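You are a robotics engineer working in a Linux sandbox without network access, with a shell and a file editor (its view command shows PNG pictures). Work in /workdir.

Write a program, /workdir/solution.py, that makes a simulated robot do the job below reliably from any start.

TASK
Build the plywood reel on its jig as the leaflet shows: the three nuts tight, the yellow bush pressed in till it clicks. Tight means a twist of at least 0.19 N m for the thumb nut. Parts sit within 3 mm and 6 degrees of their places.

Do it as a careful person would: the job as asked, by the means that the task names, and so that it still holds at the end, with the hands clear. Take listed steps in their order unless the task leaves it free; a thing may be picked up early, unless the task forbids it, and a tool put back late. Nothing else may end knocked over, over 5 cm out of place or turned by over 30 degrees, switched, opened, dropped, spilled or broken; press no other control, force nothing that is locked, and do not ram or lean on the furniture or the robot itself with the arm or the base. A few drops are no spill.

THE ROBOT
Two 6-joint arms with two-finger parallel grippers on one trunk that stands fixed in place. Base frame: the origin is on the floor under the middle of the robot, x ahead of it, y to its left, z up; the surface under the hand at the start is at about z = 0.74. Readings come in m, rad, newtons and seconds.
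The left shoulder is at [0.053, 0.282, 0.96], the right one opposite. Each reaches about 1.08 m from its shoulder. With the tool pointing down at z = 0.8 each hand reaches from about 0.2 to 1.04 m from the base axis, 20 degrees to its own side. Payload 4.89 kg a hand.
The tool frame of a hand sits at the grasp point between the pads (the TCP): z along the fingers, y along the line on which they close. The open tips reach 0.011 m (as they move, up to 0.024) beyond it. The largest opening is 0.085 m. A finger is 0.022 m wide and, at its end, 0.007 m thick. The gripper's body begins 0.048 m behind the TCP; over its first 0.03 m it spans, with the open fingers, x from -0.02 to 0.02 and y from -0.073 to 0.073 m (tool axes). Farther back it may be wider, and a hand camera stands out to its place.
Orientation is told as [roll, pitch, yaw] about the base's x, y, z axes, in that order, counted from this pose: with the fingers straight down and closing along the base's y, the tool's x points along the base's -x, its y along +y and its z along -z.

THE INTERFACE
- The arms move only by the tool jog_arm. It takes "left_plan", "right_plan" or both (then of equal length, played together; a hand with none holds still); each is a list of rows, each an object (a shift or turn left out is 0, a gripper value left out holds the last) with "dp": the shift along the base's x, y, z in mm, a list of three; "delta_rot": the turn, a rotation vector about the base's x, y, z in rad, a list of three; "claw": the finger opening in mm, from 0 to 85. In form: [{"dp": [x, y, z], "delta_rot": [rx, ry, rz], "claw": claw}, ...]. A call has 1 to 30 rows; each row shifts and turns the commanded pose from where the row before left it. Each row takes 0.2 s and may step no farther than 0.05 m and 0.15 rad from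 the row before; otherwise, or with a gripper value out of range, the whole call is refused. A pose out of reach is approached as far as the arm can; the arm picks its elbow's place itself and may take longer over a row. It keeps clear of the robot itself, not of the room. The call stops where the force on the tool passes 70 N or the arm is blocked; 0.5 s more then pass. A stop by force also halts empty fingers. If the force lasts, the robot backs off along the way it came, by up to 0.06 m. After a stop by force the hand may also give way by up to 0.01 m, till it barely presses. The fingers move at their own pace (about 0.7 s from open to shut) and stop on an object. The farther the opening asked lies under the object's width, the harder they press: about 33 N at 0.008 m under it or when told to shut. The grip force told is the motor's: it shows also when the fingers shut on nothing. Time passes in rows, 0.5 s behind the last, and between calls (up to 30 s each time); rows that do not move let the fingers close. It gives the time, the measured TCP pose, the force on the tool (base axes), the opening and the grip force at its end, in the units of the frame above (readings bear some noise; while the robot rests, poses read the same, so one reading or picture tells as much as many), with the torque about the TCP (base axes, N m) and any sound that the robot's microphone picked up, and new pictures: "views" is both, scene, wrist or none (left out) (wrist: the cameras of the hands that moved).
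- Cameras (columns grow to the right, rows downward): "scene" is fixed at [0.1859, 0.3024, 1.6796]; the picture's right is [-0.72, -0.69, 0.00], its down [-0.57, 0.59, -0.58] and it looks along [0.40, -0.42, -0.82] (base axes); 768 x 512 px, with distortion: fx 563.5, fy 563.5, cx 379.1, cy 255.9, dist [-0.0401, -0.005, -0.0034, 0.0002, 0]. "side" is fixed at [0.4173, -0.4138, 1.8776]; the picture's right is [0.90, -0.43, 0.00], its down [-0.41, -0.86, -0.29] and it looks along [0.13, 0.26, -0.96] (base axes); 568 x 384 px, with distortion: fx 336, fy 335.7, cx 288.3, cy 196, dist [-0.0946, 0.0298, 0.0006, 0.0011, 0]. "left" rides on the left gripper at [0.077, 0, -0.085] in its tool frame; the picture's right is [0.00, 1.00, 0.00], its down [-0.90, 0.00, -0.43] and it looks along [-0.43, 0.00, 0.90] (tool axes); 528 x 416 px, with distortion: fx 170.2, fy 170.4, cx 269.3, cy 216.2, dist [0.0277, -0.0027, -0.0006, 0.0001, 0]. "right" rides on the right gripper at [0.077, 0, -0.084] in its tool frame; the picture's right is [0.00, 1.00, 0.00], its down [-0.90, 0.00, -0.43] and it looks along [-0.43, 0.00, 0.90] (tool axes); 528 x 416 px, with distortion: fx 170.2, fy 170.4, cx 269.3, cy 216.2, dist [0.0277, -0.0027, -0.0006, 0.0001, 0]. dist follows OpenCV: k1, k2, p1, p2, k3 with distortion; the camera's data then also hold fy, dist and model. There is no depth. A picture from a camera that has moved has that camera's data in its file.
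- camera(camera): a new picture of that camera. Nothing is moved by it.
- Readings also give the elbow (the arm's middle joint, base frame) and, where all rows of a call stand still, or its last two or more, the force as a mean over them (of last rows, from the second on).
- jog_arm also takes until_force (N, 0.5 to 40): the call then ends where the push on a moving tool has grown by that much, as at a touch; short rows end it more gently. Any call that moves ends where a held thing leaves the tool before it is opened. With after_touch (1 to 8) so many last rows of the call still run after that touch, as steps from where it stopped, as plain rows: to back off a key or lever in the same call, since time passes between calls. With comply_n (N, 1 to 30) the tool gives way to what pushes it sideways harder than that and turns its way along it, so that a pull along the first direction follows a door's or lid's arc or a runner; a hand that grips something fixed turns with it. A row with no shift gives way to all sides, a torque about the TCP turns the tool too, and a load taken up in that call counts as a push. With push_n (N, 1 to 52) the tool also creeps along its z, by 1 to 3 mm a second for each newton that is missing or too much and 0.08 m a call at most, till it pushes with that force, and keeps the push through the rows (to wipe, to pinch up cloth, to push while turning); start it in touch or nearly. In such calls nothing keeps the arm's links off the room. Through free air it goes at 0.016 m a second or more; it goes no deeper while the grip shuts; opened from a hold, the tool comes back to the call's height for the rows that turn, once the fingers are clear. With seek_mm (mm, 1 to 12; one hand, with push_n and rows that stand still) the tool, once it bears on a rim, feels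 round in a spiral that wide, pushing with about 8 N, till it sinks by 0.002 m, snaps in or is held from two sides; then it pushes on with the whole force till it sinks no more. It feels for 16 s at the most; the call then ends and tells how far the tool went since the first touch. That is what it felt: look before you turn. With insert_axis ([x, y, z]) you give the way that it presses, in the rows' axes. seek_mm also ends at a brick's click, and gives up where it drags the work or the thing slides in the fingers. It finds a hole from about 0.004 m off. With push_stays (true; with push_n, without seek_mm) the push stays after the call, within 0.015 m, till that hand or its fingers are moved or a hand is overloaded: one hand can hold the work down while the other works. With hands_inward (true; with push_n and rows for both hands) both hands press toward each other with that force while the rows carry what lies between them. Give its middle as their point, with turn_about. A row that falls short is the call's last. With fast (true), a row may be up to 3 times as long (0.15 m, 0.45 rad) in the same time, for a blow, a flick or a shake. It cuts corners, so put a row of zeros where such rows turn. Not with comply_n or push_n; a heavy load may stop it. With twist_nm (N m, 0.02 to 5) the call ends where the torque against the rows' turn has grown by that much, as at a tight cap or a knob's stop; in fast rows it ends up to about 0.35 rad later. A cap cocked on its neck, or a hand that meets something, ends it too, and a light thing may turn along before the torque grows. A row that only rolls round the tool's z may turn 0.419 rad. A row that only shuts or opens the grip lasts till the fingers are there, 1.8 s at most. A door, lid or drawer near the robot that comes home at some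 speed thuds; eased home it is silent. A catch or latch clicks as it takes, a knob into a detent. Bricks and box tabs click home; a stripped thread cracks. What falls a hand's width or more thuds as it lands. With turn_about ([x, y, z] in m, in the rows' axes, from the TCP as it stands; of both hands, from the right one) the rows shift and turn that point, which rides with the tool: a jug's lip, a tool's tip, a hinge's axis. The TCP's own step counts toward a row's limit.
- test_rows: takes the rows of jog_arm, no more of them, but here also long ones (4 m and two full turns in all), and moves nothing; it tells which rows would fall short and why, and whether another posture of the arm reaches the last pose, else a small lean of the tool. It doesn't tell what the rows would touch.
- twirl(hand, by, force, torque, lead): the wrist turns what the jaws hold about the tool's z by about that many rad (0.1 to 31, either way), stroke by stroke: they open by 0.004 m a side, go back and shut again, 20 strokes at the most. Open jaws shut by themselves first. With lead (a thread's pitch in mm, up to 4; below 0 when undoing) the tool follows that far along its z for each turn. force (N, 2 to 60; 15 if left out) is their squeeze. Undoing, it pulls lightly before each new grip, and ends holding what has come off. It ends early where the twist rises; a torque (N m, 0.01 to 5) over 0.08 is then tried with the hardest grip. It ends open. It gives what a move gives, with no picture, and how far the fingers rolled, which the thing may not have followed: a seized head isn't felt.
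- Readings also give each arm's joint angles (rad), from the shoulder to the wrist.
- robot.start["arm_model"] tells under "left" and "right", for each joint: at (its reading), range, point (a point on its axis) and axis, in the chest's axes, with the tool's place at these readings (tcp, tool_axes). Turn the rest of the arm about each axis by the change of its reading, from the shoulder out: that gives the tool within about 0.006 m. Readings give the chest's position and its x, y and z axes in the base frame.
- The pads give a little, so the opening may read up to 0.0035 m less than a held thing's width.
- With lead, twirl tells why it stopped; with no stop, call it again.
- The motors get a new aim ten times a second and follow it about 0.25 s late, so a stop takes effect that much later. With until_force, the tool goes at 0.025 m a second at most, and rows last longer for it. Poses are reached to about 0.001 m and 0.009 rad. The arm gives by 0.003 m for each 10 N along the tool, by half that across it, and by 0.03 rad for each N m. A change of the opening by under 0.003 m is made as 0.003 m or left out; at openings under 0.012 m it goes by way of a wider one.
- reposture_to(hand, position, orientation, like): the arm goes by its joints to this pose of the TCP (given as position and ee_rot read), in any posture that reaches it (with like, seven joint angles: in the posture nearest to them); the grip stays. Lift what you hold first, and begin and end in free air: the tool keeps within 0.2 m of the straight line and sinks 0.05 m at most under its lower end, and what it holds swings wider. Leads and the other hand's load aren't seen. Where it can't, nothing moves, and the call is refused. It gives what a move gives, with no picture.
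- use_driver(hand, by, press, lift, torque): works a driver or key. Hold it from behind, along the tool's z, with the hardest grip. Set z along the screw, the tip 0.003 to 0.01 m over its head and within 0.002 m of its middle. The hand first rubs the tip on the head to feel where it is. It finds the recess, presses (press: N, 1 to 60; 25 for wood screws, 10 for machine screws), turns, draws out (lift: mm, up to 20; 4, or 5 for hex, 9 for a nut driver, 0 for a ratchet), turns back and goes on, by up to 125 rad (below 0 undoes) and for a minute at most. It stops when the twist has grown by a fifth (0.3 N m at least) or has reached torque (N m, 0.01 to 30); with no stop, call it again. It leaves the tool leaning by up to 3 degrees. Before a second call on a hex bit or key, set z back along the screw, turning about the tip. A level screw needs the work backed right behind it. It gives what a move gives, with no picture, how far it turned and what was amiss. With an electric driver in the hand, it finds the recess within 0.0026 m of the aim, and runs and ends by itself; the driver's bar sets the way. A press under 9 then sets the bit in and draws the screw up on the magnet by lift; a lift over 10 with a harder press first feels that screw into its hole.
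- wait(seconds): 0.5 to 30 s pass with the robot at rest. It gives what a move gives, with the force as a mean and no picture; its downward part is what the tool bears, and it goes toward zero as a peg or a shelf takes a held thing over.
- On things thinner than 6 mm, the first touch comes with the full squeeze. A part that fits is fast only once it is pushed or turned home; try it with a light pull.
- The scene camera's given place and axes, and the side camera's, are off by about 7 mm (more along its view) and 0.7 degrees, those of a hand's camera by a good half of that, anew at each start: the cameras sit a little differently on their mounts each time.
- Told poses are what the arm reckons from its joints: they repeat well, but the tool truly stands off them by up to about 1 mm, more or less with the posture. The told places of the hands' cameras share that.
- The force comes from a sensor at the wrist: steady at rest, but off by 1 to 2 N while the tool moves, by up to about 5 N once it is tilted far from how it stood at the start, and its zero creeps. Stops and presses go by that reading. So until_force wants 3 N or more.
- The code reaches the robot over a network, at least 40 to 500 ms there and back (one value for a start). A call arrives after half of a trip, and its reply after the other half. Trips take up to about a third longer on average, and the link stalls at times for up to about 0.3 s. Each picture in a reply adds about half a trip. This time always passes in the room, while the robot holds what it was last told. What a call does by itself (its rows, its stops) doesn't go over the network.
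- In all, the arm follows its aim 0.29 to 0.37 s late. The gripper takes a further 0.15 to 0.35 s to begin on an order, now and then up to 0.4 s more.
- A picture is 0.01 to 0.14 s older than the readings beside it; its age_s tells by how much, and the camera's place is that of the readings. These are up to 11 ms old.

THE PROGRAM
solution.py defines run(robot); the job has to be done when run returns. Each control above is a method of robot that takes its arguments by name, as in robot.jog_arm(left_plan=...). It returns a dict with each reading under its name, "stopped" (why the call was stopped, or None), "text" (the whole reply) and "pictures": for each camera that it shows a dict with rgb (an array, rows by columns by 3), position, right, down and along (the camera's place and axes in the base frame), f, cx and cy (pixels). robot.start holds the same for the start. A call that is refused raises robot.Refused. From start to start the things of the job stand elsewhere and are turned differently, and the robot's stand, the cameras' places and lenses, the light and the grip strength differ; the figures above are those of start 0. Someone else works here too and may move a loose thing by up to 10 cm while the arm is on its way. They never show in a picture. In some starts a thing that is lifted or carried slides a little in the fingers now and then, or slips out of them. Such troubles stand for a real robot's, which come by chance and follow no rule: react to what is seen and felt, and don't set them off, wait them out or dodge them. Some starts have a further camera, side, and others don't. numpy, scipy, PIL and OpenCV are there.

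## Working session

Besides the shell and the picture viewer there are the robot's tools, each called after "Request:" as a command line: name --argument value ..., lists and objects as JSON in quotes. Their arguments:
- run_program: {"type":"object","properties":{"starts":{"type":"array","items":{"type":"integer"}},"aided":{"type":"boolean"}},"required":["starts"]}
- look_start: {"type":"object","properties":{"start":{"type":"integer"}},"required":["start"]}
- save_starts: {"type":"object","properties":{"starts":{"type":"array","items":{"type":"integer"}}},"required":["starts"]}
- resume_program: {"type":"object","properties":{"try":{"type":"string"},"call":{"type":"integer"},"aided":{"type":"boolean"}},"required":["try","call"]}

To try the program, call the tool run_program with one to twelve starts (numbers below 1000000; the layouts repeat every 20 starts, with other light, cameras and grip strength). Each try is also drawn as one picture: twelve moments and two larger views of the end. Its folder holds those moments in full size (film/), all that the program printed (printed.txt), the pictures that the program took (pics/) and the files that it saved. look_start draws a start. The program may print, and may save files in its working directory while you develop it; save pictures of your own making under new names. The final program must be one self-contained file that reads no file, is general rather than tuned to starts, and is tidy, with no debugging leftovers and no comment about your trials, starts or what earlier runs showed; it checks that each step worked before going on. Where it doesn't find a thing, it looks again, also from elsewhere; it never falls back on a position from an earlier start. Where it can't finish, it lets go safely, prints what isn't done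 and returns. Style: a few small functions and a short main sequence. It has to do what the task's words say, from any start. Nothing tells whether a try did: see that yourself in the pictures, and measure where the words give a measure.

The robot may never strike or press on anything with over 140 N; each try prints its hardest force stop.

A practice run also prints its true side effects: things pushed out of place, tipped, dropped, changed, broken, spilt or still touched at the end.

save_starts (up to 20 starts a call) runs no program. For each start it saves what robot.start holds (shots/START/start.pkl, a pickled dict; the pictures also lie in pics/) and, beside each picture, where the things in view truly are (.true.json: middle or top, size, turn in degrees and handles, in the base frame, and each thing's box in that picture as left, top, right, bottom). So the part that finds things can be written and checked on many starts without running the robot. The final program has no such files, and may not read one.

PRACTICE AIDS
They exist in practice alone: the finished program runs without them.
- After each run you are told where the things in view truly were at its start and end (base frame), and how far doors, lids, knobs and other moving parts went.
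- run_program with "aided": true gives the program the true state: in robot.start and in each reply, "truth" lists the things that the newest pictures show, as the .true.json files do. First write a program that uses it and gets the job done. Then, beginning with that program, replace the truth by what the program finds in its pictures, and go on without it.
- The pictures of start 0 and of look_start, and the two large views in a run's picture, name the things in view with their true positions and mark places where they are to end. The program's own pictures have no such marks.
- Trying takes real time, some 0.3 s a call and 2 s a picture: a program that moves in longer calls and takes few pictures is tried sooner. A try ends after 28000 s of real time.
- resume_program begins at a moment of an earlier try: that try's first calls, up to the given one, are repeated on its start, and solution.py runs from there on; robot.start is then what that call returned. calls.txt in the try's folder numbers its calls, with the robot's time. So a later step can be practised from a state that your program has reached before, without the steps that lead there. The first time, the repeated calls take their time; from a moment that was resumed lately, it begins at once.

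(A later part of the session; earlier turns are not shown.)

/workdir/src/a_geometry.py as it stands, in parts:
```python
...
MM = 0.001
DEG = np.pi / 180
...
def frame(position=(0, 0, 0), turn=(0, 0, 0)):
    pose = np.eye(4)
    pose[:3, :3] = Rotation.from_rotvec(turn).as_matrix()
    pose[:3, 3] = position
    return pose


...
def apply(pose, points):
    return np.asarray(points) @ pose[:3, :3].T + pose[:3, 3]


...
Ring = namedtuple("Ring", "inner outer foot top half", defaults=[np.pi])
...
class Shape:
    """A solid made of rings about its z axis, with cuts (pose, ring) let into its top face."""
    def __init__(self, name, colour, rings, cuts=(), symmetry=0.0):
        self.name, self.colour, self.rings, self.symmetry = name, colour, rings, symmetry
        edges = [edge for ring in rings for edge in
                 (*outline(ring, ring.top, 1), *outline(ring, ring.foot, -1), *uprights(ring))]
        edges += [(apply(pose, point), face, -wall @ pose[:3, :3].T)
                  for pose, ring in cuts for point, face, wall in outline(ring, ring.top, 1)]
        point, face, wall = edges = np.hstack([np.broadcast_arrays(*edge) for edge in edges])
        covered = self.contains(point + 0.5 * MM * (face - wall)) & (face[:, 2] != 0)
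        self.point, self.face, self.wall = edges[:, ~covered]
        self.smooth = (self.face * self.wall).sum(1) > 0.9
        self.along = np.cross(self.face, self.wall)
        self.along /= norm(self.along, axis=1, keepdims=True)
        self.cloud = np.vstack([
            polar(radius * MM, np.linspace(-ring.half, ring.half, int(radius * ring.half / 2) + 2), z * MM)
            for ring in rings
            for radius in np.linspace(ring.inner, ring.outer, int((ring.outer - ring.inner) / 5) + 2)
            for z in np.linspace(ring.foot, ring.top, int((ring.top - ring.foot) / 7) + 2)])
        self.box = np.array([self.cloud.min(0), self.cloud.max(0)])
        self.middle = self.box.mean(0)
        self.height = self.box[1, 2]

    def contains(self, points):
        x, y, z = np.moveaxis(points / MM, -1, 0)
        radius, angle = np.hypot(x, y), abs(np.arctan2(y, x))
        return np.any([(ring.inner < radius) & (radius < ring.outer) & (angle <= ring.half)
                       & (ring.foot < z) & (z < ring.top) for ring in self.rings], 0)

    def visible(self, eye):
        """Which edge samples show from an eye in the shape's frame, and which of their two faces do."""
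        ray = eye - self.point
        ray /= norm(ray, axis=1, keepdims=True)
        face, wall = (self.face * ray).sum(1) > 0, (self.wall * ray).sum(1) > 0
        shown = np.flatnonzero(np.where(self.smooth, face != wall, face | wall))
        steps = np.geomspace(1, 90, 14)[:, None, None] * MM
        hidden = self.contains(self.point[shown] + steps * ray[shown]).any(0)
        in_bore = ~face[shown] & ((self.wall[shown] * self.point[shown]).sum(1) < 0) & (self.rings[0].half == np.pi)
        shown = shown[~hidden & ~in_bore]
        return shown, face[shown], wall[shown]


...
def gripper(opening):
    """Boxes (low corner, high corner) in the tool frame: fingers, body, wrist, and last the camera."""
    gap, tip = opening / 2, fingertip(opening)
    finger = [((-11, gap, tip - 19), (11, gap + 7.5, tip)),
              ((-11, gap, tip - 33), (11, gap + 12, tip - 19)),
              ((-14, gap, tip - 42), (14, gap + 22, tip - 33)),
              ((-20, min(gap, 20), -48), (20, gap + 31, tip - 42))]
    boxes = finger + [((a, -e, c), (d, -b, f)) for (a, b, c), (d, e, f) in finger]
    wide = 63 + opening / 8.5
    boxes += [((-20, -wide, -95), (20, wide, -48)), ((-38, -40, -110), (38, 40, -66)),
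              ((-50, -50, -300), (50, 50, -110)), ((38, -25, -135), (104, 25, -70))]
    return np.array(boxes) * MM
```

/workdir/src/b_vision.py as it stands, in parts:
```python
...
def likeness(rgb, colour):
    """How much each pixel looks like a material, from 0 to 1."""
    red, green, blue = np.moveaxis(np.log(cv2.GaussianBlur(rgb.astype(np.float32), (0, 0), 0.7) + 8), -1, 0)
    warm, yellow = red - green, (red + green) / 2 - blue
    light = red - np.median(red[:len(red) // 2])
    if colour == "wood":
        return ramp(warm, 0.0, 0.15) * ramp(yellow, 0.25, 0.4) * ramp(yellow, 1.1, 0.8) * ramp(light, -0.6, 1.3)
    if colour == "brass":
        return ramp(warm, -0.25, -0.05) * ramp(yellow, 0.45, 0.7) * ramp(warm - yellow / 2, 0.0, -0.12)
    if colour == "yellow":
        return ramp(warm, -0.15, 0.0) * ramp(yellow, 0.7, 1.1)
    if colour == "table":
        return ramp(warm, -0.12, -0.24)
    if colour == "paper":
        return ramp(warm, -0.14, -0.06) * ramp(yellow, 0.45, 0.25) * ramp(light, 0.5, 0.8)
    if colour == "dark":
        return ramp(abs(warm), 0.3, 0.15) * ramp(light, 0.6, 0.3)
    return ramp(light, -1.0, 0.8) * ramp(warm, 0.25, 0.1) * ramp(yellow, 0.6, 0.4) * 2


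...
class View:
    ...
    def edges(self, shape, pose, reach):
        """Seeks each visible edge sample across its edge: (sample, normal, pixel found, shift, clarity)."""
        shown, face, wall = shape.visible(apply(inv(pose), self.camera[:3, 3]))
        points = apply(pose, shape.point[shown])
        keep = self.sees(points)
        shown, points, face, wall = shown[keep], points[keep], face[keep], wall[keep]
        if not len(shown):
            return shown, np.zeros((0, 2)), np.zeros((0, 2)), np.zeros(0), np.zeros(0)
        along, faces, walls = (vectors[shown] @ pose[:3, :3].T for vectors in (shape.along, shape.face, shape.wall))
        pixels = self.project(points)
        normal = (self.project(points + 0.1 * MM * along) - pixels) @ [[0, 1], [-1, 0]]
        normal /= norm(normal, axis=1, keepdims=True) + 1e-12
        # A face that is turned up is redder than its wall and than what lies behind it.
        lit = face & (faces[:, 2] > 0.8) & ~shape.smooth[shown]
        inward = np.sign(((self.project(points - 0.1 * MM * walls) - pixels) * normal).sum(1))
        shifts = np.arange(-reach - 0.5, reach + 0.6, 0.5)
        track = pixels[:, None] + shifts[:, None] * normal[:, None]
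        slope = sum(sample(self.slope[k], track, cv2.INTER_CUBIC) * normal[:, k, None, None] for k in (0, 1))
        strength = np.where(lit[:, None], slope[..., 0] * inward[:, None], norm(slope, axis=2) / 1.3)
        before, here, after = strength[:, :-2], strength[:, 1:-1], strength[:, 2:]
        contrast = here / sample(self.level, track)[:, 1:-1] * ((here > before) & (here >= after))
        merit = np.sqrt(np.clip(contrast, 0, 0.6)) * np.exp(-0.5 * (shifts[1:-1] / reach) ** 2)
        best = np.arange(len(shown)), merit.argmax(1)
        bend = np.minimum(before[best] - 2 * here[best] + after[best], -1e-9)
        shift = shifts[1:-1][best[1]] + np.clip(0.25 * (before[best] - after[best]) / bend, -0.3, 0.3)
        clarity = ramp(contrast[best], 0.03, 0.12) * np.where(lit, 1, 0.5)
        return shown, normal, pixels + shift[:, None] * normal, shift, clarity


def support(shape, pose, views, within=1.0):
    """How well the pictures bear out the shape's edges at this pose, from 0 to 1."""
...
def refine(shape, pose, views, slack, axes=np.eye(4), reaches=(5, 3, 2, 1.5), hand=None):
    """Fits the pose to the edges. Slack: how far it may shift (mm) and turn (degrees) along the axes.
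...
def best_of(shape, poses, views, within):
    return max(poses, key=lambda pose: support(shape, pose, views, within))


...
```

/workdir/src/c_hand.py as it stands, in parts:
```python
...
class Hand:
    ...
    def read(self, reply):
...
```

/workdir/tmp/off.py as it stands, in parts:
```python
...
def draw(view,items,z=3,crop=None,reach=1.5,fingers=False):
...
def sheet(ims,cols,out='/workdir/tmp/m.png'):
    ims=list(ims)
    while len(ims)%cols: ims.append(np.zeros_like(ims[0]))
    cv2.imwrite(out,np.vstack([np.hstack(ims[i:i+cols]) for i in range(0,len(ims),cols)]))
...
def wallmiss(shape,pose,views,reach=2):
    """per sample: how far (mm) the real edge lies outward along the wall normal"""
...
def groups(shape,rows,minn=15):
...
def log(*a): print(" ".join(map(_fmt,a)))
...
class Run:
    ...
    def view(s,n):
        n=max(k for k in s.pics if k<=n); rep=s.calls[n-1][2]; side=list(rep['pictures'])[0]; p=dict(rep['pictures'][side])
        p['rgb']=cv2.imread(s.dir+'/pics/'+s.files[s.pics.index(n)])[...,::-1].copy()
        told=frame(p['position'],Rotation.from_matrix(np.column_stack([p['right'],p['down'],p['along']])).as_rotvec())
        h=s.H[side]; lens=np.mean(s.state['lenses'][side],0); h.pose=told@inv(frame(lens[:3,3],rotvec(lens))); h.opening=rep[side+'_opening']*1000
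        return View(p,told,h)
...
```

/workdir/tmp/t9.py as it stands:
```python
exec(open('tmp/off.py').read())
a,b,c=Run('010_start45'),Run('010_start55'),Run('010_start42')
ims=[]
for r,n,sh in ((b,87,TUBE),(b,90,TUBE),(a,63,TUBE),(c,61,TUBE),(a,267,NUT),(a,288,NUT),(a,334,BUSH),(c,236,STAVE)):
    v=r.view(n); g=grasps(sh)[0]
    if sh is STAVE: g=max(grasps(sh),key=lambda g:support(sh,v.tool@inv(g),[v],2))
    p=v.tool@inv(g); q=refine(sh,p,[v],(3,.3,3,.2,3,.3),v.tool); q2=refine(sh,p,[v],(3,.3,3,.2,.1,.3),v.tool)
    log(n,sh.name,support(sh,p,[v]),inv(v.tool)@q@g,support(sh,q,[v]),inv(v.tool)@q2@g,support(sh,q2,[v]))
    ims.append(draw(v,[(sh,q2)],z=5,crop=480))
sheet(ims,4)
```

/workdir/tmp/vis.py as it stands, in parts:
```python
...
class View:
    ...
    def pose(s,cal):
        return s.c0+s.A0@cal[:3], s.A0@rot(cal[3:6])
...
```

View /workdir/tmp/m.png

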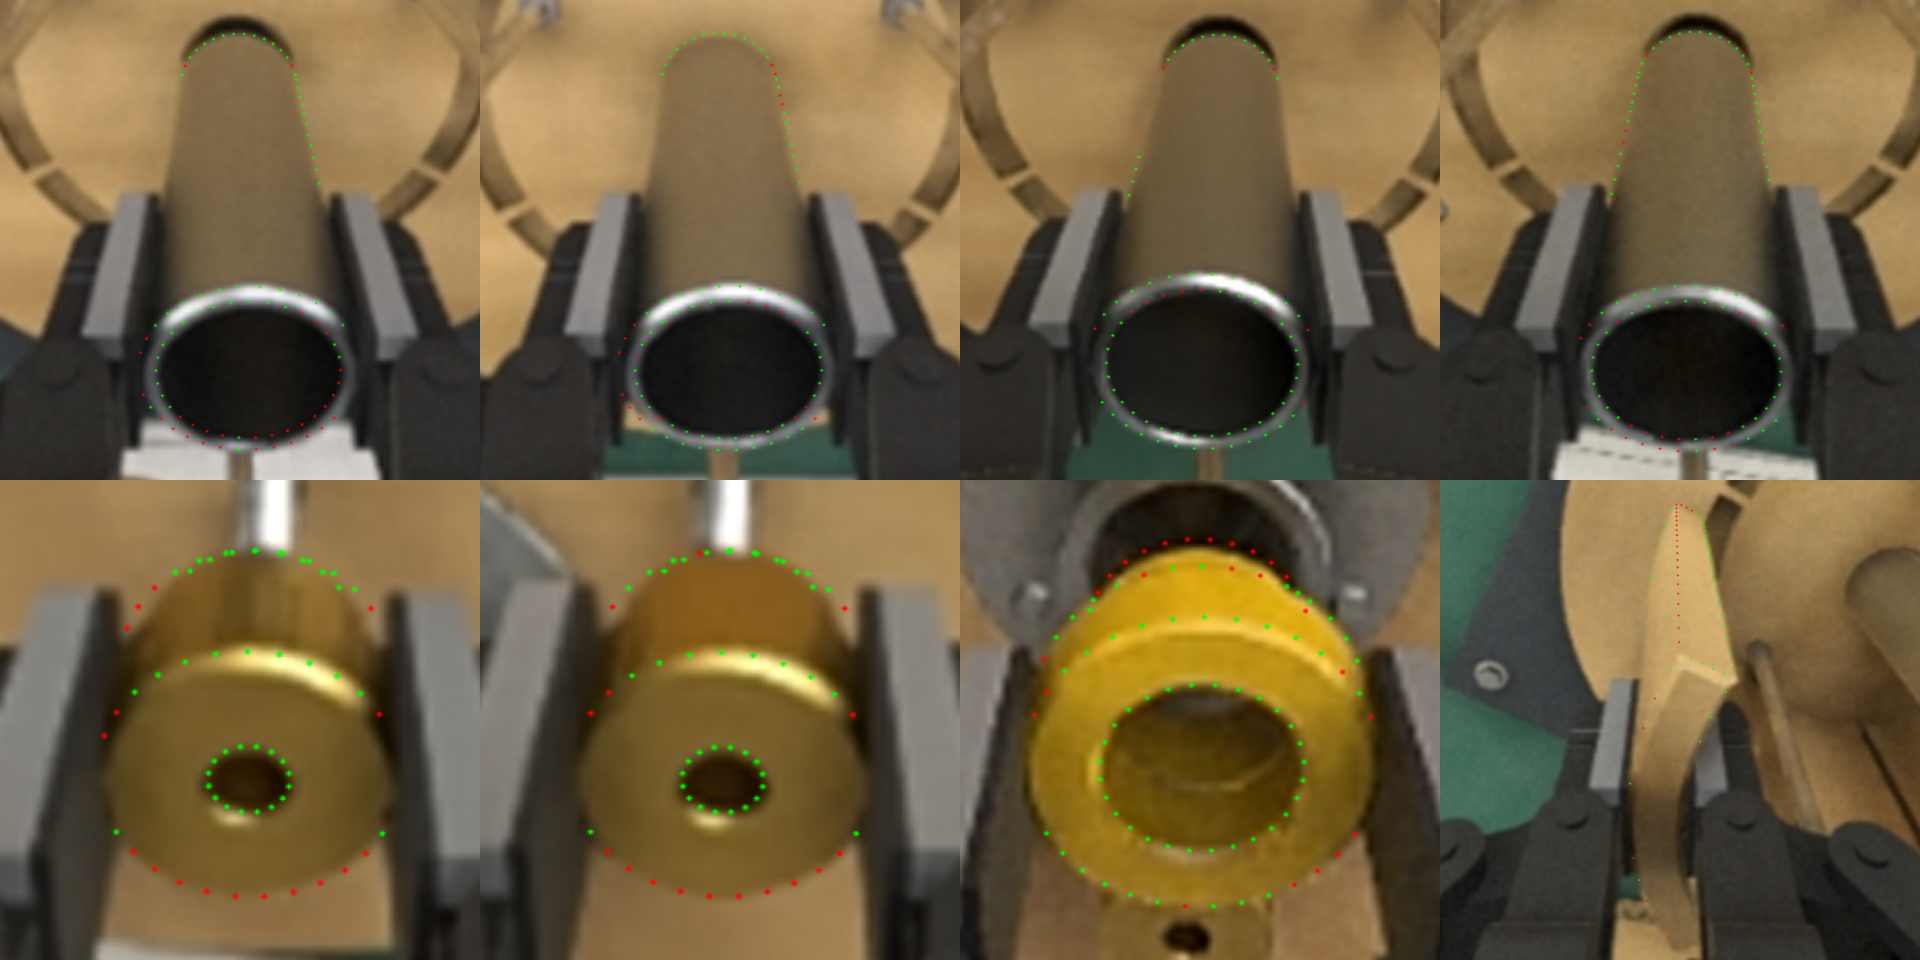

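```bash
cd /workdir && python3 - <<'E'
s=open('src/a_geometry.py').read()
a=s.index('    finger = [((-11'); b=s.index('    return np.array(boxes) * MM')
s=s[:a]+'''    finger = [((-11, gap, tip - 19), (11, gap + 7.5, tip)),
              ((-11, gap, tip - 37), (11, gap + 11, tip - 19)),
              ((-14, gap + 2, tip - 45), (14, gap + 20, tip - 35)),
              ((-14, gap + 10, -52), (14, gap + 31, tip - 44)),
              ((-20, gap / 2 + 5, -52), (20, gap + 13, tip - 40)),
              ((-20, 7, -95), (20, 63 + opening / 8.5, -50))]
    boxes = finger + [((a, -e, c), (d, -b, f)) for (a, b, c), (d, e, f) in finger]
    boxes += [((-20, -40, -110), (20, 40, -58)), ((-38, -40, -110), (38, 40, -70)),
              ((-50, -50, -300), (50, 50, -110)), ((38, -25, -135), (104, 25, -70))]
'''+s[b:]
s=s.replace('''        hidden = self.contains(self.point[shown] + steps * ray[shown]).any(0)
        in_bore = ~face[shown] & ((self.wall[shown] * self.point[shown]).sum(1) < 0) & (self.rings[0].half == np.pi)
        shown = shown[~hidden & ~in_bore]
''','''        start = self.point[shown] + 0.3 * MM * (self.face[shown] + self.wall[shown])
        hidden = self.contains(start + steps * ray[shown]).any(0)
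        shown = shown[~hidden & (face[shown] | ~self.hollow[shown])]
''')
s=s.replace('''        edges += [(apply(pose, point), face, -wall @ pose[:3, :3].T)
''','''        solid = sum(len(edge[0]) for edge in edges)
        edges += [(apply(pose, point), face, -wall @ pose[:3, :3].T)
''')
s=s.replace('''        self.point, self.face, self.wall = edges[:, ~covered]
''','''        hollow = (np.arange(len(point)) >= solid) | ((point * wall).sum(1) < 0) & (rings[0].half == np.pi)
        (self.point, self.face, self.wall), self.hollow = edges[:, ~covered], hollow[~covered]
''')
open('src/a_geometry.py','w').write(s)
s=open('src/b_vision.py').read()
s=s.replace('''        # A face that is turned up is redder than its wall and than what lies behind it.
        lit = face & (faces[:, 2] > 0.8) & ~shape.smooth[shown]
''','''        # A face that is turned up is redder than its wall and than a hole in it.
        top = face & (faces[:, 2] > 0.8) & ~shape.smooth[shown]
        lit = top & (wall | shape.hollow[shown])
''').replace("* np.where(lit, 1, 0.5)\n        return","* np.where(top, 1, 0.5)\n        return")
s=s.replace("light = red - np.median(red[:len(red) // 2])","light = red - np.median(red[warm <= max(-0.25, warm.min())])")
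open('src/b_vision.py','w').write(s)
E
python3 tmp/t9.py; cat > tmp/t10.py <<'E'
exec(open('tmp/off.py').read())
a=Run('010_start45'); v=a.view(346); j=a.state['jig']
ims=[]
for head,sh_r in ((15,13.2),(14,13.0),(13,13)):
    B=Shape('b','yellow',[Ring(10.2,sh_r,0,head),Ring(10.2,17.7,head,25)])
    c=[frame((.728+dx,-.052,.895+dz),(0,t*DEG,0))@frame(-B.middle) for t in range(20,50,3) for dx in (-.002,0,.002) for dz in (-.002,0,.002)]
    p=refine(B,best_of(B,c,[v],2),[v],(2,2,2,3,5,.1)); log(head,p,support(B,p,[v])); groups(B,wallmiss(B,p,[v],3),4); ims.append(draw(v,[(B,p)],z=8,crop=600))
sheet(ims,3)
E
python3 tmp/t10.py | sed 's/np.float64//g'
```

```text
87 tube 0.55 <-0.3 0.5 0.6|0.2 -0.6 0.0> 0.68 <-0.7 0.5 0.9|0.2 -0.0 -0.0> 0.66
90 tube 0.65 <0.6 0.4 -0.6|0.1 -0.6 0.0> 0.74 <0.4 0.5 -0.3|0.2 -0.0 -0.0> 0.73
63 tube 0.75 <0.4 0.1 -0.1|-0.0 -0.3 0.0> 0.82 <0.2 0.0 0.1|-0.0 -0.0 0.0> 0.80
61 tube 0.44 <-0.8 0.3 -0.2|0.1 -0.2 -0.0> 0.72 <-0.9 0.3 -0.0|0.1 -0.0 -0.0> 0.71
267 nut 0.75 <1.0 0.1 -1.0|0.0 -0.5 0.0> 0.76 <1.0 0.1 -1.2|0.0 -0.0 -0.0> 0.77
288 nut 0.60 <0.9 0.1 -2.0|0.0 -0.2 0.0> 0.78 <0.8 0.1 -1.9|0.0 -0.0 -0.0> 0.78
334 bush 0.78 <-0.3 0.0 1.5|0.0 -2.2 0.0> 0.83 <0.2 -0.0 0.0|0.0 -0.0 -0.0> 0.77
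236 stave 0.49 <1.4 -0.0 -2.1|-0.1 -0.7 0.1> 0.62 <1.9 0.0 -2.5|-0.1 -0.0 0.0> 0.58
15 <723.4 -51.6 882.0|-0.8 29.8 -0.2> 0.68
    ('arc', (10.2), (25.0)) 28 dr(med) 0.16 dr,dz [ 0.28 -0.34]
    ('arc', (13.2), (0.0)) 15 dr(med) -0.88 dr,dz [-0.46  0.38]
    ('arc', (17.7), (15.0)) 17 dr(med) 0.33 dr,dz [0.29 0.  ]
    ('arc', (17.7), (25.0)) 32 dr(med) -0.05 dr,dz [-0.46  0.21]
    ('sm', (13.2), 0) 10 dr(med) -0.04 dr,dz [-0.09  0.  ]
    ('sm', (17.7), 0) 10 dr(med) 0.81 dr,dz [ 0.8 -0. ]
14 <724.5 -51.6 880.8|-0.8 29.8 -0.2> 0.72
    ('arc', (10.2), (25.0)) 28 dr(med) -0.12 dr,dz [ 0.13 -0.39]
    ('arc', (13.0), (0.0)) 15 dr(med) -0.04 dr,dz [-0.02  0.03]
    ('arc', (17.7), (14.0)) 17 dr(med) -0.31 dr,dz [0.06 0.26]
    ('arc', (17.7), (25.0)) 31 dr(med) 0.04 dr,dz [-0.29  0.18]
    ('sm', (13.0), 0) 8 dr(med) 0.34 dr,dz [0.31 0.  ]
    ('sm', (17.7), 0) 10 dr(med) 1.06 dr,dz [1.08 0.  ]
13 <724.5 -51.6 880.9|-1.0 30.0 -0.3> 0.68
    ('arc', (10.2), (25.0)) 28 dr(med) -0.30 dr,dz [ 0.14 -0.4 ]
    ('arc', (13.0), (0.0)) 15 dr(med) -0.02 dr,dz [-0.04 -0.01]
    ('arc', (17.7), (13.0)) 17 dr(med) -1.19 dr,dz [-0.5   0.74]
    ('arc', (17.7), (25.0)) 32 dr(med) 0.05 dr,dz [-0.22  0.16]
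    ('sm', (13.0), 0) 8 dr(med) 0.26 dr,dz [ 0.23 -0.  ]
    ('sm', (17.7), 0) 12 dr(med) 0.99 dr,dz [ 1.03 -0.  ]
```

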